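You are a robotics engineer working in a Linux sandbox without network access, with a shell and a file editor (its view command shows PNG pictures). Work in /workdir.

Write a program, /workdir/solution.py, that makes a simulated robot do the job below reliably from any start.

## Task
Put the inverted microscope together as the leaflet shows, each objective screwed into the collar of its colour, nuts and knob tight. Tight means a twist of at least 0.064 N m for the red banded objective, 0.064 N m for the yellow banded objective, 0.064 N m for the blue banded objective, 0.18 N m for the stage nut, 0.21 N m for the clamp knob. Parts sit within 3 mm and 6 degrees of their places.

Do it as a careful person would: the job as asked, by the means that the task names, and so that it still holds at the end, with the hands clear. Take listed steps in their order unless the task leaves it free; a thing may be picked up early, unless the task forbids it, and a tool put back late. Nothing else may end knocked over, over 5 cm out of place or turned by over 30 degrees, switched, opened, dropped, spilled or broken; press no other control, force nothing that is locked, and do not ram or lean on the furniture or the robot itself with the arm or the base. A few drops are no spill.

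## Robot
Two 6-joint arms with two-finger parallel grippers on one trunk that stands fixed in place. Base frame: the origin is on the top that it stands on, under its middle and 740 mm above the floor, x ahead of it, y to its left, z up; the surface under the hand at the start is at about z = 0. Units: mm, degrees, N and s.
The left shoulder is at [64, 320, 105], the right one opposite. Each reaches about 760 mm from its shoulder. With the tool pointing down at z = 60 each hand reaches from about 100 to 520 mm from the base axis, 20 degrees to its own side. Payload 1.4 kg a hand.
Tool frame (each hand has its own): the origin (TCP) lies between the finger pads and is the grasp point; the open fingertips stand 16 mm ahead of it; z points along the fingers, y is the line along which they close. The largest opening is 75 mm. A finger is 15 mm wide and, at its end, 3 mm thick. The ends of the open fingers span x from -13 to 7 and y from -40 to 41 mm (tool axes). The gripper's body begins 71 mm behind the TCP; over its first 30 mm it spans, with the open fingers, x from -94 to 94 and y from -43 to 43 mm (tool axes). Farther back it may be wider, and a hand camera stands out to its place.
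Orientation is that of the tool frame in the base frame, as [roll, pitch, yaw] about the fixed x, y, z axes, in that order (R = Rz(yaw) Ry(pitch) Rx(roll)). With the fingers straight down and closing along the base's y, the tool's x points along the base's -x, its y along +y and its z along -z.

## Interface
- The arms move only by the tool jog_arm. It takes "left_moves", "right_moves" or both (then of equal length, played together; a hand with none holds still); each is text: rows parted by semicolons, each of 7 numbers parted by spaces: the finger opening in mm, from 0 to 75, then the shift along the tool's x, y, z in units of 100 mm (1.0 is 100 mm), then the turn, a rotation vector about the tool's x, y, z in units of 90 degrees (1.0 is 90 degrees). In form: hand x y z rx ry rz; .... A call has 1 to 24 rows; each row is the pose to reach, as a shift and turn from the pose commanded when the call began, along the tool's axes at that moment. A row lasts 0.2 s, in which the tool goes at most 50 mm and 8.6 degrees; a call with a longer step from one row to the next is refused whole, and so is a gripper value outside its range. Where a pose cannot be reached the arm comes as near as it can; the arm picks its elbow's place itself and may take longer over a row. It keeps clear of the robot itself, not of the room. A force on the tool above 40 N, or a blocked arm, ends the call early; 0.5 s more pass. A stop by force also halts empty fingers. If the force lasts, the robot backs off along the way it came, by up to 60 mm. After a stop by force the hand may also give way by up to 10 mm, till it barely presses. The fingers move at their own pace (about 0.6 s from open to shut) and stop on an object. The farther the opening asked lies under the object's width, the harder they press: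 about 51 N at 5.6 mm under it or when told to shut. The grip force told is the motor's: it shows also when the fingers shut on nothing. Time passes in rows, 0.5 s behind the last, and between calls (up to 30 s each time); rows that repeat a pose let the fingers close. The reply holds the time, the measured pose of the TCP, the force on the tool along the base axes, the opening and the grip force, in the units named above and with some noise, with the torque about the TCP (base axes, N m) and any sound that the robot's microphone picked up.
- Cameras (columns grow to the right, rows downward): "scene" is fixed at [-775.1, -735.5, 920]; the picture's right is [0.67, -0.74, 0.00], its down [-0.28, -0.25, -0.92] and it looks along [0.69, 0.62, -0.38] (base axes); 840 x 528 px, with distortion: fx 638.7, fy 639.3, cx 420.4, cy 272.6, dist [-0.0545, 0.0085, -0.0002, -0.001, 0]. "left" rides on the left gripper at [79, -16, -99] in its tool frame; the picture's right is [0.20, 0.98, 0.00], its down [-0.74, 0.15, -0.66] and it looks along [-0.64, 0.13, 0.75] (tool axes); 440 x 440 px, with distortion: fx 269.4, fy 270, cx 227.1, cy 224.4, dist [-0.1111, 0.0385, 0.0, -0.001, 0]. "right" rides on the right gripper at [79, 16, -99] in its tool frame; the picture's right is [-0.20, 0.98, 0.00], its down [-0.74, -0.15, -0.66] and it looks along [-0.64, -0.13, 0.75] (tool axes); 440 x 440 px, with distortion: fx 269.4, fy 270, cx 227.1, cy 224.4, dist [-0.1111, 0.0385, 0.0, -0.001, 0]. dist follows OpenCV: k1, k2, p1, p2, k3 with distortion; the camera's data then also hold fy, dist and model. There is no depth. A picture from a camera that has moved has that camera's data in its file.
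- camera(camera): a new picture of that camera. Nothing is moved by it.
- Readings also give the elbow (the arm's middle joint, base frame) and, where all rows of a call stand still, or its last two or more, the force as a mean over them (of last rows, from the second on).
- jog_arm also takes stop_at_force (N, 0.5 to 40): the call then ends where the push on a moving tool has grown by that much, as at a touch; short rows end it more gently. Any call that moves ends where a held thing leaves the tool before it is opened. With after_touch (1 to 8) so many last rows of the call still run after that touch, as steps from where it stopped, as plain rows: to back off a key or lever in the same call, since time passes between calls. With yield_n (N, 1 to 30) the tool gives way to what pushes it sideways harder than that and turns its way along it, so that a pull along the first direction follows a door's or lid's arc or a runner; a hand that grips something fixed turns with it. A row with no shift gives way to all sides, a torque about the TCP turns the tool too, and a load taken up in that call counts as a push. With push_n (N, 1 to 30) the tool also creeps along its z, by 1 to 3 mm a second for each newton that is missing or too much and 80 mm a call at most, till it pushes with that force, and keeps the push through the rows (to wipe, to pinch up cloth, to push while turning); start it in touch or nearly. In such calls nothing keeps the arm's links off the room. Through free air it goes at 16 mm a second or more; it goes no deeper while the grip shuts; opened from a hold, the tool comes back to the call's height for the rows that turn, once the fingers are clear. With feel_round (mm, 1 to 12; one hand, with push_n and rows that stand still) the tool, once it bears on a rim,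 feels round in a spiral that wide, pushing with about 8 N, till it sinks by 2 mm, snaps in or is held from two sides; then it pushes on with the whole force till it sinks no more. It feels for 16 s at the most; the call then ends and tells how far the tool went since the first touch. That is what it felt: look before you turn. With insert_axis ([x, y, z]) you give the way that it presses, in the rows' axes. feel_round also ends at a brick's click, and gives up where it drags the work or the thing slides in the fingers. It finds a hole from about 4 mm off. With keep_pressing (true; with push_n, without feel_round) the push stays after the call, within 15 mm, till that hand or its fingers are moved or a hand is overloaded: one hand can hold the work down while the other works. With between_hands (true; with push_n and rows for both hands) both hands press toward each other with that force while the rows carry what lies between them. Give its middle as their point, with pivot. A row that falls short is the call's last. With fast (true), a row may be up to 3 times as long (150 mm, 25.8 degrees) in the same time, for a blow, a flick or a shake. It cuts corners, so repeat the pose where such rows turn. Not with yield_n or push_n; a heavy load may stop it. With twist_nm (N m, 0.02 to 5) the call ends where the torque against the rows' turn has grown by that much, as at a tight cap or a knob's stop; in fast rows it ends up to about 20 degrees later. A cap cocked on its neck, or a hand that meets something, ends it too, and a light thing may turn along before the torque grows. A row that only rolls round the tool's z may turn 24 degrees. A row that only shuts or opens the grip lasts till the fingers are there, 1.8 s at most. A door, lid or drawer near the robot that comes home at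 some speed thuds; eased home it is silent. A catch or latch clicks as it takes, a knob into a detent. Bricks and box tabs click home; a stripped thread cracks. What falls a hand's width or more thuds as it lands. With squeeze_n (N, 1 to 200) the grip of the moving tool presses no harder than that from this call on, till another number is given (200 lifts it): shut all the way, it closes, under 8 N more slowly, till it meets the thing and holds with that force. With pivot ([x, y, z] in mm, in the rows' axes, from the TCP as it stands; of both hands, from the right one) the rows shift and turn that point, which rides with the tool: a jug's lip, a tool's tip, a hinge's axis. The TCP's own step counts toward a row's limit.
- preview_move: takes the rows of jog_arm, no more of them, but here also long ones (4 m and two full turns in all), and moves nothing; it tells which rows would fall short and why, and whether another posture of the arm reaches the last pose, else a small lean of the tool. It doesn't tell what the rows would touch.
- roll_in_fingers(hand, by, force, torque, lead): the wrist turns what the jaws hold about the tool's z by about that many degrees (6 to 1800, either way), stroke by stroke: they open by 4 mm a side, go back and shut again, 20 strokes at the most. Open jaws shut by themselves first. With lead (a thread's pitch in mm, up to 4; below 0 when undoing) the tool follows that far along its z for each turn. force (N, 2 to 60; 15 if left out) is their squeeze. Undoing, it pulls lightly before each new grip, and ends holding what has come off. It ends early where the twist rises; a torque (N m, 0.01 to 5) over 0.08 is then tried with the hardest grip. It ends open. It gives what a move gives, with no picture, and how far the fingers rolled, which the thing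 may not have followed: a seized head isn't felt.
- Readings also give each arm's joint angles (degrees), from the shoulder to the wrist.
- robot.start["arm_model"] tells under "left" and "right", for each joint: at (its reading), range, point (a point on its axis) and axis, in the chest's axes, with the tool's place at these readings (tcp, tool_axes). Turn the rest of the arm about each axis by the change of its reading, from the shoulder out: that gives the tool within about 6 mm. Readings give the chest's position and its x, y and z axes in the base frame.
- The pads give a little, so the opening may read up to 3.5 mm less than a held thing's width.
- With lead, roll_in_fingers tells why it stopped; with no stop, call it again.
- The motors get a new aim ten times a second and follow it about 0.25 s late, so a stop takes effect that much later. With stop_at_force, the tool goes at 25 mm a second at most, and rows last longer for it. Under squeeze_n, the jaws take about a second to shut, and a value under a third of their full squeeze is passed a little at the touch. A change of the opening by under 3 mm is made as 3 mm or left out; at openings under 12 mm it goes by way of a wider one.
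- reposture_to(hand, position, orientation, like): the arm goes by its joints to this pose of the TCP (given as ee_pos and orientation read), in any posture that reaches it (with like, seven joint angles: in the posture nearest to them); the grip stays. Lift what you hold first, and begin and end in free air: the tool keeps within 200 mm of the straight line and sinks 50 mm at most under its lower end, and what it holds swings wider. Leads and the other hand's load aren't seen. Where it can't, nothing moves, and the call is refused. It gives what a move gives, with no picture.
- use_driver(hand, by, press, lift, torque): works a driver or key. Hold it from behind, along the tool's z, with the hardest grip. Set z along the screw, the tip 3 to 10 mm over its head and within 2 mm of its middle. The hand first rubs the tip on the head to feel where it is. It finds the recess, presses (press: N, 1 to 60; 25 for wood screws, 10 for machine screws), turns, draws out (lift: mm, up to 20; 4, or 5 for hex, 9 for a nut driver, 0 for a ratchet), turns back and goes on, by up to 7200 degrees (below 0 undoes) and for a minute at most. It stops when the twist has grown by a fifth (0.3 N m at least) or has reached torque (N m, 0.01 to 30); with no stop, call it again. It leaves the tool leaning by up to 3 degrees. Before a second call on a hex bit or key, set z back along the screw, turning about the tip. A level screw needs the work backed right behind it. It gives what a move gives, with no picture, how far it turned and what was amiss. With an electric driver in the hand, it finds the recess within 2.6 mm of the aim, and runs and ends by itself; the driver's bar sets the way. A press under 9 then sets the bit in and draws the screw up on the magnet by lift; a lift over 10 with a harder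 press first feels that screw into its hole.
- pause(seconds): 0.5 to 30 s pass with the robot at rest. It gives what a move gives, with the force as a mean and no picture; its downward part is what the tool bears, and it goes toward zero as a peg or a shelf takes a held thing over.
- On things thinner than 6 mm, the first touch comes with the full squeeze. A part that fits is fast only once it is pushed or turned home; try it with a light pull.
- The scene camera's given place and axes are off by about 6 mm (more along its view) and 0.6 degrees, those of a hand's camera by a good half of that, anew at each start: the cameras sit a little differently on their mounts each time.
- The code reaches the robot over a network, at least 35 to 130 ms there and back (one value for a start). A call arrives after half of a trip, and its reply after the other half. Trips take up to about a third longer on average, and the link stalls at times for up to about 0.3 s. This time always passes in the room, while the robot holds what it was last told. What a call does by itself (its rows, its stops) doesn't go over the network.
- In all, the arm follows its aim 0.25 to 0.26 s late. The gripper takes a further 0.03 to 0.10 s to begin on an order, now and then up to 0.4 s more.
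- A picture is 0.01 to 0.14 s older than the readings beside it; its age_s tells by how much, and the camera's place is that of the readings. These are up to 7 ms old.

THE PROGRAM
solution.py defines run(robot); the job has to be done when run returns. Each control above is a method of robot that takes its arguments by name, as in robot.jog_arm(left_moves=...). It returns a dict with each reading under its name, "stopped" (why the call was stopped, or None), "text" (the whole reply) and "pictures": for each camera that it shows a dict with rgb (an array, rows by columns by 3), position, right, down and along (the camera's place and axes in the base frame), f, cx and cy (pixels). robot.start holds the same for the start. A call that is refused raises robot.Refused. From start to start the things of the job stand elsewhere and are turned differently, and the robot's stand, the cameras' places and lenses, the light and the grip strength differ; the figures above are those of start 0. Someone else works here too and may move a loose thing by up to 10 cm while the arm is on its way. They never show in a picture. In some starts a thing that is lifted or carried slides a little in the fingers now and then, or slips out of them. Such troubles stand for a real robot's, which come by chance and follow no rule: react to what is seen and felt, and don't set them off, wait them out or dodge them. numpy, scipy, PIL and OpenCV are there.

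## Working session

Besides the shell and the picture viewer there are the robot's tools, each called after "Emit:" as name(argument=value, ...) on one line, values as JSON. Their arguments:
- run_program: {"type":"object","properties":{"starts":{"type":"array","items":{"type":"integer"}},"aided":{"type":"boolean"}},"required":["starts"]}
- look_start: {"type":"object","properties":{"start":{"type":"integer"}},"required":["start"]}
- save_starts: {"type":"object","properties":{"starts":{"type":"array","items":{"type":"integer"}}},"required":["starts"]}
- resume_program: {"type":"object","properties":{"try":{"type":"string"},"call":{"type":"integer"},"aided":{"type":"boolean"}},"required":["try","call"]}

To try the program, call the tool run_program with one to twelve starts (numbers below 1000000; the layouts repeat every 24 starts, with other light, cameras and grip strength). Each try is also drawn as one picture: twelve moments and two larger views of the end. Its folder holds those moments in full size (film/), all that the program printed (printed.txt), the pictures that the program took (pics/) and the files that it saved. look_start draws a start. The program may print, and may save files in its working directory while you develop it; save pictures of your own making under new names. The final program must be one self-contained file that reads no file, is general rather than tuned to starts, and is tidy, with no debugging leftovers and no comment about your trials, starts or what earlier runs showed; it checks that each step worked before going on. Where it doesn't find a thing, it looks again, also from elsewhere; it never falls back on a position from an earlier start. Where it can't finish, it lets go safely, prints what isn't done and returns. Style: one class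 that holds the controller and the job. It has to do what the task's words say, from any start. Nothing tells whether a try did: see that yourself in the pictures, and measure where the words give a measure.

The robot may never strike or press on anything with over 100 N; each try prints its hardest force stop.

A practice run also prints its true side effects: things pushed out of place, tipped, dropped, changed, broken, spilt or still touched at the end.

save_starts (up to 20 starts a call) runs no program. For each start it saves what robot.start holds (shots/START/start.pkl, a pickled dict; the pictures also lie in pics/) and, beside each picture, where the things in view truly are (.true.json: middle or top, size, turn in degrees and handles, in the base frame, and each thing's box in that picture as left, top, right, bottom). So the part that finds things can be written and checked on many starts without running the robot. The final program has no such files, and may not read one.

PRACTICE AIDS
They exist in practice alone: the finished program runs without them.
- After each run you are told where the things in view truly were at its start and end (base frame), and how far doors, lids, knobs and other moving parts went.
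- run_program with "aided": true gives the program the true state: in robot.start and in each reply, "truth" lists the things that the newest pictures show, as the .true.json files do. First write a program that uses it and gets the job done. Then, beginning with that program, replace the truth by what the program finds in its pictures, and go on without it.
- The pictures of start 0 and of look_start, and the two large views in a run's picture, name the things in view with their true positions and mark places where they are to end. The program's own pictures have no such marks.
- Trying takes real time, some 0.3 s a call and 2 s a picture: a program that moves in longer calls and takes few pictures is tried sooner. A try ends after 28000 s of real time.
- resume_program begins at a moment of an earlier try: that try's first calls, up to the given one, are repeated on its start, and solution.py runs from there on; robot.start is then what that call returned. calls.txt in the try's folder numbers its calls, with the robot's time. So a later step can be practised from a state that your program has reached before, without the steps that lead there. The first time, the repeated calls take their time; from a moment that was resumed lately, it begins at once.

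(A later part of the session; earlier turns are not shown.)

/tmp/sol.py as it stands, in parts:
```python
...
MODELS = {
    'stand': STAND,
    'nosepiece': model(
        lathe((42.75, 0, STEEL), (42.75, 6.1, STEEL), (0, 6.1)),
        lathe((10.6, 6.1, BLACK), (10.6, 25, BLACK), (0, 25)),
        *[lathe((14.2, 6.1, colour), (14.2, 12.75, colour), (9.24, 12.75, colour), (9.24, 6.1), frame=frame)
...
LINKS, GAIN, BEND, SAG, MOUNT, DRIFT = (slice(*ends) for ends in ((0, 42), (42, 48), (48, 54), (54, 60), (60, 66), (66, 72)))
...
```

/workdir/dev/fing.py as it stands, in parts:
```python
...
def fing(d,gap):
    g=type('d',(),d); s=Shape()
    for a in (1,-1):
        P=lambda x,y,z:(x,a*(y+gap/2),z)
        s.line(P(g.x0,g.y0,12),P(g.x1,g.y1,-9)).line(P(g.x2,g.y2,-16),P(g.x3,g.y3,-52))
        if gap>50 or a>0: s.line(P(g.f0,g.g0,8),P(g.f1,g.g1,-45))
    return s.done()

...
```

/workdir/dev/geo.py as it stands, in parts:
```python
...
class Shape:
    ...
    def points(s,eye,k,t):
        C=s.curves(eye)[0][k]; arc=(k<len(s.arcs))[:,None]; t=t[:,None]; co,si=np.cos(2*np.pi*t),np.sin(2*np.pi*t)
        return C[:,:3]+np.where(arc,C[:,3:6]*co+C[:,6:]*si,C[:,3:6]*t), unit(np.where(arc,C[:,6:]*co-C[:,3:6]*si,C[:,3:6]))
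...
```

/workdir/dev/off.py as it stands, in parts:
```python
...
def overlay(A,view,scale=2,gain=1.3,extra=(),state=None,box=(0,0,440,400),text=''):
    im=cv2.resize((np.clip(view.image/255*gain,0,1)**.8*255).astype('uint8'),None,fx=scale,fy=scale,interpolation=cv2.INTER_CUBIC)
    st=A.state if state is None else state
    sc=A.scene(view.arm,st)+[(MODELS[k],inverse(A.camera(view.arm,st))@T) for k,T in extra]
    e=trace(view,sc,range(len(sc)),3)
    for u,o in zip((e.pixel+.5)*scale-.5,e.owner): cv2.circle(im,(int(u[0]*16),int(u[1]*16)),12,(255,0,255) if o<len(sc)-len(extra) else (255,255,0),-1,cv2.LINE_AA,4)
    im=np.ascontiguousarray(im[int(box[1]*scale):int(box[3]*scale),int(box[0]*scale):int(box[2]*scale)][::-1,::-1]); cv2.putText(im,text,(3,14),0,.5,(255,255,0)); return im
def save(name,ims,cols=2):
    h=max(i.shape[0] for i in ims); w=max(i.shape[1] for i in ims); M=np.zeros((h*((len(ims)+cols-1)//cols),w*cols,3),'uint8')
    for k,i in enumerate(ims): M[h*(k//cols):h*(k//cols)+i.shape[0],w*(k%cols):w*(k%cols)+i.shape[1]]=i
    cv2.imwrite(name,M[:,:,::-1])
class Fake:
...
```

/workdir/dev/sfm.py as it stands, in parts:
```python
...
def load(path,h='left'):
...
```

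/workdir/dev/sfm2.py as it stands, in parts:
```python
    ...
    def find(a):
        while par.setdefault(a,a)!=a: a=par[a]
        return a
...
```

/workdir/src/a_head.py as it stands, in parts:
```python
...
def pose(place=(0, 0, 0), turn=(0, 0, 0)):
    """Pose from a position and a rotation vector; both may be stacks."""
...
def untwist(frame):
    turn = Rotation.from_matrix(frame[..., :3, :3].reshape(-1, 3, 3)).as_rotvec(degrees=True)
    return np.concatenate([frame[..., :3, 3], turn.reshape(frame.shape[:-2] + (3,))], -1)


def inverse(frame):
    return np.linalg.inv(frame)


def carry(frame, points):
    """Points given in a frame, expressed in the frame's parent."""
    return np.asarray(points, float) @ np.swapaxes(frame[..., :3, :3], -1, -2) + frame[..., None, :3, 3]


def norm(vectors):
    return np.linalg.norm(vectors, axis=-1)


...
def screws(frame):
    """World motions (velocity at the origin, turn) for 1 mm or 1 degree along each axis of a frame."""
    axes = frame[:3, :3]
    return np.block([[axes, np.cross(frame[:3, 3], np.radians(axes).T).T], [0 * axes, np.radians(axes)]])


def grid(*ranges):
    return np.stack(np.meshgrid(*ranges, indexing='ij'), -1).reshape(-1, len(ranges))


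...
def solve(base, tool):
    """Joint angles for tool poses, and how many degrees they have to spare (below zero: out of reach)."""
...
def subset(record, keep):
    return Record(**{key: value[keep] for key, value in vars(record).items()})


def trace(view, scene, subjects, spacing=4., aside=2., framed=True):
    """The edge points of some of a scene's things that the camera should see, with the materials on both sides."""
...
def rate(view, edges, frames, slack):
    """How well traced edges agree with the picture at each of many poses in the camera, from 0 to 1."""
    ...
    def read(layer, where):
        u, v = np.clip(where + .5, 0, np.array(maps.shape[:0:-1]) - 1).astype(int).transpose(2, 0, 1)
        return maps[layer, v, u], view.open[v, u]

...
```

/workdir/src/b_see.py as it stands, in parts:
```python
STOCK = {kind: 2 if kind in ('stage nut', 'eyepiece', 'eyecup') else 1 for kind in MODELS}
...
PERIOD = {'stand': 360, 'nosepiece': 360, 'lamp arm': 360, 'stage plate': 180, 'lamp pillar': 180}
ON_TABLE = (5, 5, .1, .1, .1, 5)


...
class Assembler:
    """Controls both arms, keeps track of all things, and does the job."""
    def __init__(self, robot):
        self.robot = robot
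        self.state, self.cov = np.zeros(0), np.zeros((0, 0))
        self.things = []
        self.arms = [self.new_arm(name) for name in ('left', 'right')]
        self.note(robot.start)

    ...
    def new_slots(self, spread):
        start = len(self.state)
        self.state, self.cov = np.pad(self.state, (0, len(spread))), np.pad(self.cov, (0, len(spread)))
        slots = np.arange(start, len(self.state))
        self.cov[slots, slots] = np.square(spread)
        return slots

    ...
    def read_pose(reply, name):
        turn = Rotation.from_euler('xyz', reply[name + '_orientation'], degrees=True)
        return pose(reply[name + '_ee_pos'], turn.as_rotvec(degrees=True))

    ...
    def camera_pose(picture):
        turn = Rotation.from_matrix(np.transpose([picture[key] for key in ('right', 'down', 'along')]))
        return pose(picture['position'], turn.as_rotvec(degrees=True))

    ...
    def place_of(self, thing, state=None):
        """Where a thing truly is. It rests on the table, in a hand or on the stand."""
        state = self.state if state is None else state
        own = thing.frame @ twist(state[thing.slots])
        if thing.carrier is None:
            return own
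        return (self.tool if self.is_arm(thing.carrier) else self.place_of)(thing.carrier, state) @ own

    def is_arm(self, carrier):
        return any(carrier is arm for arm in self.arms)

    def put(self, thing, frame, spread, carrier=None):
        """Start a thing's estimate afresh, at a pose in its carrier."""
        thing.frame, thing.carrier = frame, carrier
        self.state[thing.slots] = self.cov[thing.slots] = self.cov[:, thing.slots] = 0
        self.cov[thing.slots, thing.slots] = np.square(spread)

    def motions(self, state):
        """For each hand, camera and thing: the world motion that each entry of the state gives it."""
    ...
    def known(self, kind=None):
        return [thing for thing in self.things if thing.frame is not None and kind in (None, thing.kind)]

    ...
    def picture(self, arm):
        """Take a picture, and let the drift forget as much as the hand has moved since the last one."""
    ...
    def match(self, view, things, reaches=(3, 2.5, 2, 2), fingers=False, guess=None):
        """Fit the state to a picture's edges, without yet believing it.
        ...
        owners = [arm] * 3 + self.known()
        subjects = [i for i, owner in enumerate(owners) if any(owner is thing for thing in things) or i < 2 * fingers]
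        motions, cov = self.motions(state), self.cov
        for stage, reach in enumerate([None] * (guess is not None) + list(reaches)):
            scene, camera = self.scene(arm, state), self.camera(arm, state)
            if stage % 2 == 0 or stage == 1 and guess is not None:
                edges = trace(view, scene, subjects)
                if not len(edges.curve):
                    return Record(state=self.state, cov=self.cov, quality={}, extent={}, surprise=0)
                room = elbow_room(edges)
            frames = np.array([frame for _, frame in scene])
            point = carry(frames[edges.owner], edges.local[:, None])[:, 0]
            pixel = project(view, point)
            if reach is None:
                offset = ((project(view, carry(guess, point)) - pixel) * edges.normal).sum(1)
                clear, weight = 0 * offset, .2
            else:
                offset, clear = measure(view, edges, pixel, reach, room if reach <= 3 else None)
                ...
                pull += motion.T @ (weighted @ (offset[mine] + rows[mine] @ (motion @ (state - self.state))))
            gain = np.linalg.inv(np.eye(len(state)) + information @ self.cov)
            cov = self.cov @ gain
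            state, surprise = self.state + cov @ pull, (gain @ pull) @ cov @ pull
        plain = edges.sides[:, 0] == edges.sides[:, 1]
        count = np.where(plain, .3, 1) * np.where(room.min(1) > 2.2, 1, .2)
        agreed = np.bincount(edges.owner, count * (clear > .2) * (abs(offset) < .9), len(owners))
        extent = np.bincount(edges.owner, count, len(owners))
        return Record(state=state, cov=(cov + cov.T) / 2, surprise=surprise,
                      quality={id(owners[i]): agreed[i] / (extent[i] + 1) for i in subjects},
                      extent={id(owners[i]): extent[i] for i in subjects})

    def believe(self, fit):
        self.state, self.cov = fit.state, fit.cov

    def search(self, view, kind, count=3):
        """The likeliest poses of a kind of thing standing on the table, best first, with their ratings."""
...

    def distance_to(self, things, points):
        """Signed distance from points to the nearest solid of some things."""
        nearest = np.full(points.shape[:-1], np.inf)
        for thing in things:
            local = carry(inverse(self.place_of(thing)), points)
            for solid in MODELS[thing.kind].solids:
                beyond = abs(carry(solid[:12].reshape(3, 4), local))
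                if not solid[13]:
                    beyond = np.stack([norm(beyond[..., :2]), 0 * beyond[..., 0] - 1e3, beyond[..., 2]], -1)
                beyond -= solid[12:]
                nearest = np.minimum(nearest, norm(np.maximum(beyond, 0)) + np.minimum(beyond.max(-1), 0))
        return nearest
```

```bash
cd /workdir; cat > dev/t4.py <<'E'
from off import *
l=pickle.load(open('runs/005_start0/log.pkl','rb')); R=Fake(l[0][2]); A=Assembler(R); arm=A.arms[0]
prev=None
for i,(tag,c,o) in enumerate(l):
    T=np.eye(4); T[:3,:3],T[:3,3]=c['left']; qc=solve(arm.base,T)[0]
    if 't' in o: M=A.read_pose(o,'left'); tg='mv %.1f'%o['t']
    else: M=A.camera_pose(o['pictures']['left'])@inverse(arm.mount); tg='pic'
    if i<36 or i>56 and i<112: print(i,tg,T[:3,3],M[:3,3]-T[:3,3],solve(arm.base,M)[0]-qc,'' if prev is None or tg=='pic' else np.round(qc-prev,1),o.get('left_contact_force',''),o.get('left_wrist_torque',''))
    prev=qc
E
python dev/t4.py
```

```text
0 mv 0.0 [ 70.2 570.7 131.1] [0. 0. 0.] [ 0.  0.  0.  0. -0.  0.]  [-0.2, 0.0, 0.6] [-0.03, -0.02, 0.0]
1 mv 2.2 [150. 520. 200.] [-0.6 -0.6 -1.5] [-0.24  0.24  0.09  0.22  0.39  0.27] [-10.3 -14.4  -3.4  -1.9  -2.9 -70.5] [-0.5, -0.2, -1.8] [-0.02, 0.01, -0.02]
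2 mv 4.5 [300. 300. 220.] [0.9 0.5 0.2] [ 0.16 -0.07  0.06 -0.29 -0.23  0.62] [-68.2   1.9  -6.3   4.2   2.8  -7.8] [-2.3, 0.1, -3.9] [-0.04, -0.04, -0.07]
3 pic [300. 300. 220.] [0.92 0.18 0.16] [ 0.15 -0.06  0.05 -0.28 -0.3   0.57]   
4 mv 6.5 [300. 200. 220.] [-0.9  0.5 -0.5] [ 0.04 -0.36  0.45 -0.22  0.04 -0.26] [-21.2   4.8  -4.1   0.9  -7.9  22.5] [-1.9, 0.0, -2.1] [0.01, 0.01, 0.07]
5 pic [300. 200. 220.] [-1.52  0.57 -0.35] [-0.   -0.43  0.47 -0.12  0.07 -0.28]   
6 mv 8.1 [330. 200. 165.] [-0.8 -1.   0.5] [-0.14 -0.18  0.07 -0.05 -0.11 -0.34] [-4.1 18.7 -6.3  6.   7.9 12.2] [-2.4, 1.7, -2.7] [-0.05, 0.01, 0.02]
7 pic [330. 200. 165.] [-1.3  -0.76  0.24] [-0.13 -0.28  0.25 -0.11 -0.11 -0.43]   
8 mv 9.7 [380. 130. 200.] [-2.2  1.3  1.2] [-0.14 -0.16 -0.15  0.65  0.29  0.27] [ -2.1   2.  -10.8 -10.7  -4.3 -22.9] [-3.9, 1.6, -2.1] [0.05, -0.01, -0.02]
9 pic [380. 130. 200.] [-2.51  1.45  1.59] [-0.14 -0.28 -0.08  0.64  0.3   0.19]   
10 mv 11.2 [400. 110.  90.] [-1.3 -1.   1.3] [-0.17 -0.24  0.06  0.1  -0.12  0.02] [ -2.1  13.    6.9 -10.1   2.5  -1.6] [2.3, -1.1, 1.5] [0.0, 0.08, -0.06]
11 pic [400. 110.  90.] [-2.08 -0.93  0.63] [-0.22 -0.35  0.36 -0.04 -0.09 -0.07]   
12 mv 12.6 [380.  90.  70.] [-0.8 -1.5 -0.2] [-0.21 -0.21  0.35 -0.37 -0.16  0.19] [ -2.3   8.8  -8.1   9.1   1.8 -22.2] [-3.0, 1.6, -0.8] [-0.04, 0.0, -0.02]
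13 pic [380.  90.  70.] [-1.22 -1.59 -0.51] [-0.23 -0.27  0.51 -0.46 -0.19  0.14]   
14 mv 14.2 [450.  60.  70.] [-1.5  1.   1.4] [-0.09 -0.24  0.11  0.35  0.3  -0.08] [ -0.3   9.9 -17.6  -1.8  -3.1  29.5] [-5.5, 3.8, -0.8] [0.07, 0.01, 0.07]
15 pic [450.  60.  70.] [-2.06  1.36  1.49] [-0.09 -0.4   0.37  0.29  0.3  -0.18]   
16 mv 15.8 [480.   0.  70.] [ 0.  -0.1 -0.8] [-0.12  0.49 -0.78  0.73  0.32  0.05] [ -2.   -6.9  14.8 -27.5  -4.8  -3.8] [5.7, -3.6, 0.8] [0.04, 0.04, 0.01]
17 pic [480.   0.  70.] [-0.35 -0.28 -0.9 ] [-0.13  0.46 -0.71  0.71  0.27 -0.04]   
18 mv 17.2 [470. -60.  80.] [-0.2  0.1  1.4] [-0.07  0.04 -0.46  0.53  0.24 -0.16] [ -2.9   1.   -0.6  -6.5 -12.6  12.6] [1.0, -1.6, 1.4] [0.07, 0.02, 0.09]
19 pic [470. -60.  80.] [-1.17  0.54  1.3 ] [-0.09 -0.18 -0.09  0.44  0.27 -0.25]   
20 mv 18.8 [470. -90.  70.] [-0.9 -0.9  0.8] [-0.08 -0.25  0.34 -0.28 -0.24  0.34] [ -6.3   7.1 -11.2   4.3  19.5 -25. ] [-6.6, 5.5, -1.2] [-0.07, -0.02, -0.03]
21 pic [470. -90.  70.] [-1.31 -0.94  1.21] [-0.09 -0.33  0.39 -0.25 -0.32  0.31]   
22 mv 20.8 [399.99 110.   109.99] [ 0.51  1.   -2.29] [ 0.06 -0.32  0.99 -1.02  0.25 -0.06] [ 14.6 -29.7  32.5  12.5  -2.9   9.3] [3.1, -2.2, 1.1] [0.03, -0.04, 0.03]
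23 mv 22.2 [300.  90. 120.] [ 0.3  1.8 -0.9] [ 0.29  0.17 -0.09  0.36  0.    0.01] [ -8.3 -27.5  30.8 -16.5  -9.1   8.6] [2.2, -1.0, 2.1] [0.03, 0.08, 0.03]
24 pic [300.  90. 120.] [-0.67  1.7  -0.77] [ 0.17 -0.    0.02  0.39  0.03 -0.11]   
25 mv 23.6 [300.  90. 200.] [-1.7  0.4 -1.5] [-0.15 -0.51  0.81 -0.42  0.03  0.02] [  0.    1.3 -19.3  18.1  -0.    0. ] [-2.0, 0.9, -2.9] [-0.03, -0.04, 0.0]
26 pic [300.  90. 200.] [-1.84  0.52 -0.9 ] [-0.11 -0.49  0.65 -0.25 -0.03 -0.04]   
27 mv 25.1 [319.99  30.01 239.99] [-1.59 -0.31 -0.59] [-0.01 -0.69  1.16 -0.76 -0.46  0.13] [ -7.8  25.  -39.5  23.1   6.6  -5.4] [-2.1, 3.2, -3.6] [-0.06, 0.02, -0.02]
28 pic [319.99  30.01 239.99] [-1.98 -0.3  -0.76] [-0.05 -0.82  1.37 -0.88 -0.46  0.08]   
29 mv 26.5 [330. -20. 240.] [-0.8 -0.6  0.2] [ 0.02 -0.47  0.78 -0.58 -0.45  0.22] [ -5.7  13.4 -19.6   5.8  10.8 -23.4] [-3.0, 4.4, -4.5] [-0.05, -0.03, -0.03]
30 pic [330. -20. 240.] [-1.25 -0.6   0.26] [ 0.01 -0.62  1.01 -0.69 -0.54  0.2 ]   
31 mv 28.1 [250. 100. 240.] [ 1.1 -1.  -2.7] [-0.24  0.24  0.41 -0.46  0.5  -0.29] [  5.8 -36.   44.2  -7.8 -10.8  23.5] [1.3, -2.3, 1.9] [0.04, 0.02, 0.06]
32 mv 29.5 [210.  60. 150.] [-1.2 -2.   1.4] [-0.28 -0.18 -0.18 -0.13 -0.21 -0.08] [-13.4  19.1   0.5   4.7   6.4 -12.1] [-0.6, 0.8, -0.4] [-0.05, 0.03, -0.04]
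33 pic [210.  60. 150.] [-1.81 -1.86  1.24] [-0.31 -0.22 -0.08 -0.12 -0.3  -0.12]   
34 mv 31.1 [200.   0. 130.] [-0.9  0.5  0.8] [-0.02 -0.22  0.11  0.06 -0.13 -0.22] [-9.6 10.  -8.5 -1.5 -0.  20.4] [-2.2, 4.9, -1.7] [0.01, 0.02, 0.05]
35 pic [200.   0. 130.] [-2.13  0.73  0.72] [-0.14 -0.3   0.24  0.08 -0.2  -0.43]   
57 mv 56.0 [330. 270. 100.] [-0.2 -0.3  1.6] [ 0.07  0.   -0.35  0.43 -0.21 -0.03] [0. 0. 0. 0. 0. 0.] [-0.3, -0.5, 0.0] [0.0, 0.05, 0.03]
58 pic [330. 270. 100.] [-0.22 -0.21  1.25] [ 0.07 -0.01 -0.26  0.34 -0.17 -0.05]   
59 mv 58.0 [330. 270. 100.] [-0.2 -0.   1.5] [ 0.12 -0.   -0.32  0.4  -0.21  0.02] [0. 0. 0. 0. 0. 0.] [-2.0, 0.7, -0.3] [0.01, 0.04, -0.03]
60 pic [330. 270. 100.] [-0.08  0.1   1.12] [ 0.13  0.04 -0.28  0.34 -0.16 -0.06]   
61 mv 60.0 [330. 270. 100.] [ 0.8 -0.3  1.3] [ 0.1   0.22 -0.54  0.4  -0.21 -0.1 ] [0. 0. 0. 0. 0. 0.] [0.4, 0.2, -0.4] [-0.02, 0.01, 0.0]
62 pic [330. 270. 100.] [0.65 0.25 1.35] [ 0.18  0.16 -0.49  0.39 -0.18 -0.06]   
63 mv 62.0 [330. 270. 100.] [ 0.4 -0.4  0.8] [ 0.02  0.25 -0.44  0.38 -0.12 -0.18] [0. 0. 0. 0. 0. 0.] [0.9, -0.5, 0.9] [0.03, 0.02, 0.01]
64 pic [330. 270. 100.] [0.35 0.02 0.87] [ 0.13  0.17 -0.37  0.33 -0.18 -0.08]   
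65 mv 64.0 [330. 270. 100.] [ 0.4 -0.6  0.9] [-0.03  0.25 -0.47  0.4  -0.12 -0.13] [0. 0. 0. 0. 0. 0.] [-0.8, 0.6, -0.2] [-0.02, 0.02, 0.01]
66 pic [330. 270. 100.] [ 0.24 -0.11  0.95] [ 0.1   0.16 -0.38  0.36 -0.18 -0.08]   
67 mv 66.0 [330. 270. 100.] [ 0.5 -0.4  1. ] [ 0.02  0.17 -0.42  0.33 -0.11 -0.18] [0. 0. 0. 0. 0. 0.] [-0.7, -0.1, 0.0] [-0.01, 0.04, 0.0]
68 pic [330. 270. 100.] [0.38 0.02 0.99] [ 0.13  0.16 -0.39  0.34 -0.18 -0.08]   
69 mv 67.0 [330.5 270.  100. ] [ 0.5 -0.9  1.2] [-0.04  0.18 -0.46  0.37 -0.21 -0.04] [ 0.   0.1 -0.1  0.  -0.   0. ] [-2.1, 0.4, -0.1] [0.02, -0.02, 0.0]
70 mv 67.8 [331. 270. 100.] [-0.1 -0.4  0.7] [ 0.    0.15 -0.3   0.34 -0.12 -0.1 ] [ 0.   0.1 -0.1  0.  -0.   0. ] [-1.0, -0.2, 0.9] [0.02, 0.0, -0.01]
71 mv 68.7 [331.5 270.  100. ] [-0.6 -0.4  0.7] [-0.01  0.04 -0.17  0.32 -0.12 -0.11] [ 0.   0.1 -0.1  0.  -0.   0. ] [-2.4, -1.0, 0.0] [0.0, -0.01, 0.01]
72 mv 69.5 [332. 270. 100.] [-0.7 -0.6  0. ] [-0.04  0.13 -0.1   0.26 -0.13 -0.14] [ 0.   0.1 -0.1  0.  -0.   0. ] [-4.5, -0.4, -1.4] [-0.02, 0.0, 0.02]
73 mv 70.4 [333. 270. 100.] [-1.6 -0.5  0.1] [-0.04 -0.07  0.12  0.25 -0.13 -0.14] [ 0.   0.2 -0.3  0.  -0.   0. ] [-2.7, 0.8, 0.1] [0.0, 0.07, 0.0]
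74 mv 71.2 [334. 270. 100.] [-0.6 -0.5 -0.1] [-0.01  0.15 -0.1   0.24 -0.13 -0.21] [ 0.   0.2 -0.3  0.  -0.   0. ] [-2.5, 0.3, -0.7] [-0.01, 0.0, -0.04]
75 mv 72.0 [336. 270. 100.] [-0.7 -0.4  0.1] [ 0.01  0.03 -0.02  0.18 -0.12 -0.19] [ 0.   0.4 -0.5  0.1 -0.   0. ] [-3.1, 0.4, -1.2] [0.0, 0.0, -0.01]
76 mv 72.9 [335. 270. 100.] [ 0.4 -0.4  0.1] [ 0.02  0.26 -0.3   0.23 -0.12 -0.18] [-0.  -0.2  0.3 -0.   0.  -0. ] [-3.0, 1.0, -0.9] [-0.02, -0.03, -0.02]
77 mv 73.7 [334. 270. 100.] [ 1.  -0.2  0.1] [ 0.08  0.39 -0.45  0.25 -0.12 -0.22] [-0.  -0.2  0.3 -0.   0.  -0. ] [2.3, -0.8, 1.3] [0.02, -0.01, -0.01]
78 mv 74.6 [333. 270. 100.] [ 1.  -0.1 -0.6] [ 0.09  0.49 -0.4   0.19 -0.13 -0.11] [-0.  -0.2  0.3 -0.   0.  -0. ] [2.7, -0.2, 0.7] [-0.03, -0.01, 0.01]
79 mv 75.4 [332. 270. 100.] [-0.1 -0.4 -0.8] [ 0.03  0.45 -0.26  0.3  -0.15 -0.17] [-0.  -0.2  0.3 -0.   0.  -0. ] [2.5, 0.4, 0.7] [-0.02, -0.02, -0.02]
80 mv 76.2 [331. 270. 100.] [-0.3  0.2 -0.9] [ 0.14  0.4  -0.18  0.27 -0.15 -0.06] [-0.  -0.2  0.3 -0.   0.  -0. ] [2.7, -1.0, 1.2] [0.02, 0.0, 0.0]
81 mv 77.2 [330. 270. 100.] [-0.1 -0.4 -0.6] [ 0.01  0.36 -0.21  0.24 -0.14 -0.09] [-0.  -0.2  0.3 -0.   0.  -0. ] [4.4, -0.4, 0.0] [-0.01, 0.02, -0.01]
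82 mv 78.1 [329. 270. 100.] [-0.9  0.3 -0.9] [ 0.14  0.18  0.07  0.14 -0.14 -0.06] [-0.  -0.2  0.3 -0.   0.  -0. ] [2.7, 0.1, 1.0] [0.01, -0.01, -0.02]
83 mv 78.9 [328. 270. 100.] [-1.  -0.4 -0.9] [ 0.    0.26 -0.01  0.24 -0.15 -0.1 ] [-0.  -0.2  0.3 -0.   0.  -0. ] [2.3, -0.7, 1.6] [0.0, 0.01, -0.03]
84 mv 79.8 [330. 270. 100.] [-2.4  0.4 -0.9] [ 0.13 -0.15  0.45  0.09 -0.14 -0.07] [ 0.   0.4 -0.5  0.1 -0.   0. ] [-2.0, -0.4, -0.1] [-0.02, 0.02, 0.02]
85 mv 80.7 [330.  270.5 100. ] [-2.4 -0.1 -0.9] [ 0.04 -0.14  0.44  0.09 -0.14 -0.16] [ 0.1 -0.   0.  -0.  -0.   0.1] [-2.2, 1.2, -0.8] [0.0, 0.06, -0.01]
86 mv 81.5 [330. 271. 100.] [-1.4 -0.6 -0.4] [-0.04 -0.02  0.16  0.14 -0.13 -0.24] [ 0.1 -0.   0.  -0.  -0.   0.1] [-3.1, 1.0, -2.0] [0.02, -0.02, 0.01]
87 mv 82.3 [330.  271.5 100. ] [-0.9 -0.9 -0.1] [-0.07 -0.    0.06  0.13 -0.12 -0.37] [ 0.1 -0.   0.  -0.  -0.   0.1] [-1.7, 0.5, 0.6] [0.03, 0.01, -0.02]
88 mv 83.2 [330. 272. 100.] [-0.5 -0.6  0. ] [-0.01  0.07 -0.05  0.17 -0.12 -0.31] [ 0.1 -0.   0.  -0.  -0.   0.1] [0.4, -0.5, -0.8] [-0.02, 0.01, 0.02]
89 mv 84.0 [330. 273. 100.] [-0.6 -0.6 -0.1] [-0.    0.05 -0.    0.14 -0.12 -0.4 ] [ 0.2 -0.   0.  -0.  -0.   0.2] [-0.3, -0.4, -0.3] [-0.02, -0.05, 0.04]
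90 mv 84.9 [330. 274. 100.] [-0.6 -1.6 -0.1] [-0.18  0.07 -0.03  0.14 -0.12 -0.58] [ 0.2 -0.   0.  -0.  -0.   0.2] [-0.1, -0.5, -0.2] [0.0, -0.01, 0.03]
91 mv 85.7 [330. 276. 100.] [ 0.  -0.6 -0.1] [ 0.    0.09 -0.07  0.07 -0.11 -0.4 ] [ 0.4 -0.   0.  -0.  -0.   0.4] [0.6, 0.0, -0.4] [0.0, 0.0, 0.0]
92 mv 86.6 [330. 275. 100.] [ 0.   0.2 -0.1] [ 0.15  0.08 -0.05  0.06 -0.11 -0.25] [-0.2  0.  -0.   0.   0.  -0.2] [-1.4, -0.2, -0.2] [0.04, -0.01, 0.01]
93 mv 87.4 [330. 274. 100.] [0.3 0.4 0.1] [ 0.16  0.14 -0.17  0.12 -0.11 -0.04] [-0.2  0.  -0.   0.   0.  -0.2] [-2.2, 0.8, -1.1] [0.01, 0.02, -0.01]
94 mv 88.3 [330. 273. 100.] [0.3 0.4 0.3] [ 0.15  0.13 -0.21  0.17 -0.11  0.05] [-0.2  0.  -0.   0.   0.  -0.2] [-2.5, 0.7, -0.9] [0.01, -0.03, 0.04]
95 mv 89.1 [330. 272. 100.] [0.2 0.3 0.3] [ 0.15  0.02 -0.09  0.05 -0.2   0.25] [-0.2  0.  -0.   0.   0.  -0.2] [-1.3, 0.0, -1.0] [-0.02, -0.03, -0.03]
96 mv 90.0 [330. 271. 100.] [0.1 0.3 0.3] [ 0.13 -0.   -0.06  0.05 -0.2   0.33] [-0.2  0.  -0.   0.   0.  -0.2] [0.0, 0.1, -0.5] [-0.02, -0.03, -0.04]
97 mv 90.8 [330. 270. 100.] [ 0.2 -0.  -0.1] [ 0.09  0.12 -0.11  0.06 -0.21  0.29] [-0.2  0.  -0.   0.   0.  -0.2] [1.1, 1.2, 0.3] [0.0, 0.01, -0.07]
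98 mv 91.7 [330. 269. 100.] [0.1 0.3 0. ] [ 0.14  0.09 -0.09  0.08 -0.21  0.34] [-0.2  0.  -0.   0.   0.  -0.2] [-0.6, 0.6, 0.0] [0.0, 0.03, 0.01]
99 mv 92.5 [330. 268. 100.] [-0.2  0.1 -0.1] [ 0.1   0.03 -0.    0.05 -0.21  0.3 ] [-0.2  0.  -0.   0.   0.  -0.2] [-0.4, 0.4, 0.3] [0.01, 0.01, -0.01]
100 mv 93.4 [330. 270. 100.] [-0.1 -0.7  0.2] [-0.02  0.06 -0.1   0.12 -0.21 -0.02] [ 0.4 -0.   0.  -0.  -0.   0.4] [-0.6, 0.2, 0.2] [-0.01, -0.01, 0.02]
101 mv 94.2 [330.  270.  100.5] [ 0.2 -0.7  0.2] [-0.02  0.04 -0.09  0.03 -0.2  -0.02] [ 0.  -0.  -0.1  0.1  0.   0. ] [-2.1, -0.2, -0.5] [-0.02, 0.01, -0.01]
102 mv 95.0 [330. 270. 101.] [ 0.3 -0.7 -0.3] [-0.02  0.07 -0.01 -0.08 -0.2  -0.02] [ 0.  -0.  -0.1  0.1  0.   0. ] [-1.1, 0.3, -1.3] [-0.02, -0.02, -0.01]
103 mv 95.9 [330.  270.  101.5] [ 0.5 -0.8 -0.1] [-0.03  0.11 -0.11 -0.02 -0.2  -0.03] [ 0.  -0.  -0.1  0.1  0.   0. ] [-1.3, 1.3, -1.6] [0.01, -0.07, 0.01]
104 mv 96.7 [330. 270. 102.] [ 0.  -0.9 -0.2] [-0.06  0.01  0.04 -0.06 -0.2  -0.06] [ 0.  -0.  -0.1  0.1  0.   0. ] [2.2, -0.5, -0.2] [0.0, -0.01, 0.02]
105 mv 97.6 [330. 270. 103.] [ 0.4 -0.9 -0.8] [-0.05  0.1   0.06 -0.18 -0.2  -0.05] [ 0.  -0.  -0.2  0.2  0.   0. ] [-0.9, 0.4, -1.1] [-0.02, 0.01, 0.0]
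106 mv 98.4 [330. 270. 104.] [ 0.6 -1.1 -0.5] [-0.1   0.05  0.03 -0.21 -0.19 -0.  ] [ 0.  -0.  -0.2  0.2  0.   0. ] [-2.0, 0.1, -2.4] [0.03, -0.01, 0.0]
107 mv 99.3 [330. 270. 106.] [ 0.6 -0.9 -1.4] [-0.05  0.16  0.14 -0.31 -0.2  -0.05] [ 0.  -0.  -0.4  0.4  0.   0. ] [-1.6, -0.1, -1.8] [-0.01, -0.01, -0.03]
108 mv 100.1 [330. 270. 105.] [ 0.7 -0.8 -0.4] [-0.03  0.07 -0.   -0.18 -0.19 -0.03] [ 0.   0.   0.2 -0.2  0.   0. ] [-1.7, -0.6, -1.3] [-0.02, -0.02, 0.0]
109 mv 101.0 [330. 270. 104.] [-0.1 -0.4 -0.2] [ 0.05  0.06 -0.01  0.03 -0.21 -0.05] [ 0.   0.   0.2 -0.2  0.   0. ] [0.8, -1.1, 1.0] [0.01, -0.02, 0.01]
110 mv 101.8 [330. 270. 103.] [-0.5 -0.5  0.2] [-0.04  0.07 -0.1   0.21 -0.12 -0.04] [ 0.   0.   0.2 -0.2  0.   0. ] [0.8, -0.5, 0.6] [0.03, 0.0, -0.02]
111 mv 102.7 [330. 270. 102.] [-1.2 -0.5  0.3] [-0.04  0.01 -0.03  0.31 -0.13 -0.04] [ 0.   0.   0.2 -0.2  0.   0. ] [1.4, -0.3, 1.5] [0.02, 0.03, -0.04]
```

```bash
cd /workdir; python - <<'E'
s=open('src/b_see.py').read()
s=s.replace("""        self.things = []
""","""        self.things = [Record(kind=kind, frame=None, carrier=None, trust=0, slots=self.new_slots(ON_TABLE))
                       for kind, count in STOCK.items() for _ in range(count)]
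""")
a=s.index("    def distance_to(self")
s=s[:a]+'''    def distance_to(self, things, points):
        """Signed distance from points to the nearest solid of some things, up to 80 mm."""
        flat = points.reshape(-1, 3)
        nearest = np.full(len(flat), 80.)
        for thing in things:
            body = MODELS[thing.kind]
            local = carry(inverse(self.place_of(thing)), flat)
            near = np.flatnonzero(((local - body.centre) ** 2).sum(1) < (body.radius + 80) ** 2)
            for solid in body.solids if len(near) else ():
                beyond = abs(carry(solid[:12].reshape(3, 4), local[near]))
                if not solid[13]:
                    beyond = np.c_[norm(beyond[:, :2]), np.full(len(near), -1e3), beyond[:, 2]]
                beyond -= solid[12:]
                nearest[near] = np.minimum(nearest[near], norm(np.maximum(beyond, 0)) + np.minimum(beyond.max(1), 0))
        return nearest.reshape(points.shape[:-1])

    def calibrate_mount(self, view):
        """Find how the camera sits on the hand from where it sees the fingers."""
        view = Record(**{**vars(view), 'open': view.open | True})
        edges = trace(view, self.scene(view.arm, self.state)[:3], (0, 1), aside=3)
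        edges.local = edges.point
        moves = pose(grid(*[np.arange(-9, 9.1, 1.5)] * 3))
        fits = [self.match(view, [], (4, 3, 2, 2), True, moves[i]) for i in np.argsort(-rate(view, edges, moves, 2))[:4]]
        best = max(fits, key=lambda fit: fit.agreed)
        self.believe(best)
        return best.agreed / best.expected

    def appraise(self, view, thing, state):
        """How well a thing's edges and colours agree with a picture, and how much of it should be in sight."""
        scene = self.scene(view.arm, state)
        index = 3 + [other is thing for other in self.known()].index(True)
        edges = trace(view, scene, [index], 3)
        return (rate(view, edges, scene[index][1][None], 1)[0] if len(edges.curve) else 0), len(edges.curve)

    def try_out(self, view, thing, frame):
        """Fit a thing on the table from a rough pose, and return how convincing it looks there."""
        body, seen_from = MODELS[thing.kind], inverse(self.camera(view.arm))
        step = norm(carry(seen_from @ frame, [body.centre]))[0] / view.lens[0, 0] * max(1, body.radius / 60)
        span = np.arange(-4, 5)
        moves = grid(span * step, span * step, span * 1.5 if thing.kind in PERIOD else [0])
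        frames = frame @ pose(body.centre) @ pose(moves * [1, 1, 0], moves * Z) @ pose(-body.centre)
        edges = trace(view, [(body, seen_from @ frame)], [0], 5, 3, False)
        self.put(thing, frames[rate(view, edges, seen_from @ frames, 2).argmax()], ON_TABLE)
        fit = self.match(view, [thing], (4, 3, 2, 2) if body.radius < 150 else (8, 7, 6, 5, 4, 3, 2, 2))
        rating = self.appraise(view, thing, fit.state)[0]
        return np.sqrt(rating * fit.quality.get(id(thing), 0)), fit

    def scan(self, view, kinds):
        """Look in a picture for those things of some kinds whose place is not known."""
        def missing(kind):
            return next((thing for thing in self.things if thing.kind == kind and thing.frame is None), None)

        finds = []
        for kind in filter(missing, kinds):
            thing = missing(kind)
            for rating, frame in self.search(view, kind):
                if rating > .2:
                    merit = self.try_out(view, thing, frame)[0]
                    finds.append((merit, kind, thing.frame, rating))
                    thing.frame = None
        for merit, kind, frame, rating in sorted(finds, key=lambda find: -find[0]):
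            thing = missing(kind)
            self.log('cand', kind, merit, rating, untwist(frame)[[0, 1, 5]])
            if merit > FOUND and thing and self.distance_to(self.known(), carry(frame, [MODELS[kind].centre]))[0] > 5:
                self.believe(self.try_out(view, thing, frame)[1])
                thing.trust = merit

    def look(self, arm):
        """Take a picture and update everything in it. Things that are plainly not where they were are forgotten."""
        view = self.picture(arm)
        things = self.known()
        fit = self.fit_scene(view, things)
        doubted = [thing for thing in things if fit.quality.get(id(thing), 0) < .35 and fit.extent.get(id(thing))]
        extent, quality = fit.extent, fit.quality
        if doubted:
            fit = self.fit_scene(view, [thing for thing in things if not any(thing is other for other in doubted)])
        self.believe(fit)
        view.fit, view.extent, view.quality = fit, extent, quality
        return view

    def fit_scene(self, view, things):
        """Match a picture; if the camera's pose is uncertain, search its turn first."""
        arm, resting = view.arm, [thing for thing in things if not self.is_arm(thing.carrier)]
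        fit = self.match(view, things) if things else None
        camera, turning = self.camera(arm), np.linalg.solve(screws(self.camera(arm)), self.motions(self.state)[arm.name])
        spread = np.sqrt(np.diag(turning @ self.cov @ turning.T))
        doubt = norm(spread[3:5]) + norm(spread[:2]) / 5
        if resting and (doubt > .6 or fit.agreed < .5 * fit.expected):
            scene = self.scene(arm, self.state)
            edges = trace(view, scene, [3 + i for i, thing in enumerate(self.known()) if any(thing is r for r in resting)], 7, 4)
            edges = subset(edges, slice(None, None, len(edges.curve) // 200 + 1))
            edges.local = edges.point
            span = np.arange(-1, 1.01, .6 / min(max(2.5 * doubt, 2.4), 10.2)) * min(max(2.5 * doubt, 2.4), 10.2)
            turns = grid(span, span, np.arange(-int(spread[5] * 1.5), int(spread[5] * 1.5) + 1) * 1.5)
            rating = rate(view, edges, pose(turn=turns), 3) if len(edges.curve) else np.zeros(len(turns))
            for _ in range(3):
                best = turns[rating.argmax()]
                other = self.match(view, things, (7, 6, 5, 4, 3, 2, 2), guess=pose(turn=best))
                fit = max(fit, other, key=lambda fit: fit.agreed - fit.surprise / 2)
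                rating[norm(turns - best) < 1.6] = 0
        return fit or Record(state=self.state, cov=self.cov, quality={}, extent={}, surprise=0, agreed=0, expected=0)

    def log(self, *words):
        print(*[round(float(w), 2) if isinstance(w, (float, np.floating)) else w for w in words])
'''
s=s.replace("extent={}, surprise=0)\n                room","extent={}, surprise=0, agreed=0, expected=0)\n                room")
s=s.replace("surprise=surprise,\n","surprise=surprise, agreed=agreed.sum(), expected=extent.sum(),\n")
s=s.replace("ON_TABLE = (5, 5, .1, .1, .1, 5)","ON_TABLE = (5, 5, .1, .1, .1, 5)\nFOUND = .55")
open('src/b_see.py','w').write(s)
E
cat > dev/t3.py <<'E'
from off import *
X6=pickle.load(open('dev/fing.pkl','rb'))[1]
for s in range(20):
  R=Fake(pickle.load(open(f'shots/{s}/start.pkl','rb'))); A=Assembler(R)
  for k,arm in enumerate(A.arms):
    t=time.time(); v=A.picture(arm); q=A.calibrate_mount(v); print(s,round(q,2),arm.mount[:3,:3]@A.state[arm.slots[MOUNT]][:3]+arm.mount[:3,3]-[79.1,-16.3+32.6*k,-99.4]-X6[2*s+k,:3],round(time.time()-t,2),end='   ')
  print()
l=pickle.load(open('runs/004_start0/log.pkl','rb'))+pickle.load(open('runs/005_start0/log.pkl','rb')); P=[o for t,c,o in l if 'left' in o.get('pictures',{})]
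R=Fake(l[0][2]); A=Assembler(R); arm=A.arms[0]; A.calibrate_mount(A.picture(arm))
ims=[]
for i in (13,14,15,16,18,20,22,24,28):
    R.next=P[i]; v=A.picture(arm); t=time.time(); c=A.search(v,'stand'); print(i,time.time()-t,[(round(r,2),untwist(T)[[0,1,5]]) for r,T in c])
    ims.append(overlay(A,v,1.4,extra=[('stand',c[0][1])] if c else []))
save('v/a.png',ims,3)
E
python dev/t3.py
```

```text
0 0.96 [ 0.01 -0.04 -0.36] 0.35   0 0.98 [ 0.17  0.02 -0.42] 0.31   
1 0.93 [ 0.14 -0.01 -0.3 ] 0.3   1 0.99 [ 0.26 -0.06 -0.42] 0.3   
2 0.91 [ 0.2   0.01 -0.31] 0.29   2 0.99 [ 0.2  -0.28 -0.44] 0.3   
3 0.91 [ 0.16  0.08 -0.37] 0.29   3 0.99 [ 0.1   0.14 -0.44] 0.3   
4 0.98 [ 0.11  0.05 -0.35] 0.3   4 0.98 [-0.01  0.02 -0.45] 0.29   
5 0.93 [ 0.16 -0.11 -0.46] 0.29   5 0.99 [ 0.24 -0.13 -0.43] 0.3   
6 0.94 [ 0.17  0.09 -0.32] 0.3   6 0.99 [ 0.1   0.06 -0.4 ] 0.29   
7 0.9 [ 0.13 -0.14 -0.36] 0.29   7 0.97 [ 0.23 -0.15 -0.4 ] 0.28   
8 0.94 [ 0.15 -0.19 -0.49] 0.29   8 0.99 [ 0.19 -0.11 -0.35] 0.29   
9 0.94 [ 0.08 -0.09 -0.36] 0.29   9 1.0 [ 0.19  0.04 -0.41] 0.29   
10 0.96 [ 0.15  0.09 -0.44] 0.3   10 0.98 [ 0.13 -0.11 -0.3 ] 0.29   
11 0.96 [ 0.11  0.03 -0.38] 0.29   11 0.99 [ 0.13 -0.18 -0.4 ] 0.29   
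12 0.93 [ 0.13 -0.09 -0.27] 0.29   12 0.98 [ 0.2   0.17 -0.48] 0.29   
13 0.92 [ 0.2   0.05 -0.41] 0.3   13 0.99 [ 0.17 -0.02 -0.51] 0.31   
14 0.98 [ 0.25 -0.   -0.34] 0.3   14 1.0 [ 0.22  0.06 -0.37] 0.28   
15 0.97 [ 0.21  0.03 -0.41] 0.31   15 0.99 [ 0.17  0.12 -0.44] 0.31   
16 0.88 [ 0.15 -0.16 -0.27] 0.3   16 0.99 [ 0.15  0.03 -0.33] 0.3   
17 0.9 [ 0.16 -0.11 -0.41] 0.29   17 0.98 [ 0.08  0.06 -0.52] 0.29   
18 0.93 [ 0.09  0.17 -0.27] 0.29   18 0.98 [ 0.1   0.16 -0.34] 0.29   
19 0.95 [ 0.17  0.25 -0.41] 0.29   19 0.99 [ 0.02  0.03 -0.37] 0.3   
13 2.1756088733673096 [(np.float64(0.72), array([328.3 , 275.46, -85.  ])), (np.float64(0.57), array([333.61, 298.97,  90.  ])), (np.float64(0.54), array([485.56, 256.62, 175.  ]))]
14 2.065436840057373 [(np.float64(0.68), array([334.46, 273.57, -80.  ])), (np.float64(0.6), array([353.87, 229.81, 105.  ])), (np.float64(0.6), array([354.84, 146.31, 103.03]))]
15 2.398892879486084 [(np.float64(0.68), array([326.77, 276.08, -85.  ])), (np.float64(0.58), array([332.32, 280.09,  90.  ])), (np.float64(0.5), array([343.04, 153.28,  95.  ]))]
16 1.6903343200683594 [(np.float64(0.5), array([333.85, 278.87, -80.  ])), (np.float64(0.46), array([382.98, 295.82, 165.  ])), (np.float64(0.45), array([ 408.76,  318.82, -160.  ]))]
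18 2.3147878646850586 [(np.float64(0.6), array([329.32, 279.65, -80.  ])), (np.float64(0.56), array([440.36, 281.34, 180.  ])), (np.float64(0.54), array([448.55, 159.87, 180.  ]))]
20 1.4383907318115234 [(np.float64(0.47), array([328.34, 282.66, -85.  ])), (np.float64(0.45), array([427.89, 283.48, 175.  ])), (np.float64(0.45), array([357.55, 145.61, 110.  ]))]
22 0.6532795429229736 [(np.float64(0.41), array([ 413.58,  250.39, -110.  ])), (np.float64(0.39), array([422.12, 278.24,  75.  ])), (np.float64(0.36), array([399.13, 223.97, 150.  ]))]
24 0.7041645050048828 [(np.float64(0.38), array([394.42, 256.21, 160.  ])), (np.float64(0.37), array([ 410.75,  208.65, -170.  ])), (np.float64(0.36), array([307.85, 266.52, 105.  ]))]
28 2.0422794818878174 [(np.float64(0.6), array([325.01, 276.2 , -85.  ])), (np.float64(0.56), array([ 630.49,  351.2 , -158.3 ])), (np.float64(0.54), array([587.55, 334.08, 120.  ]))]
```

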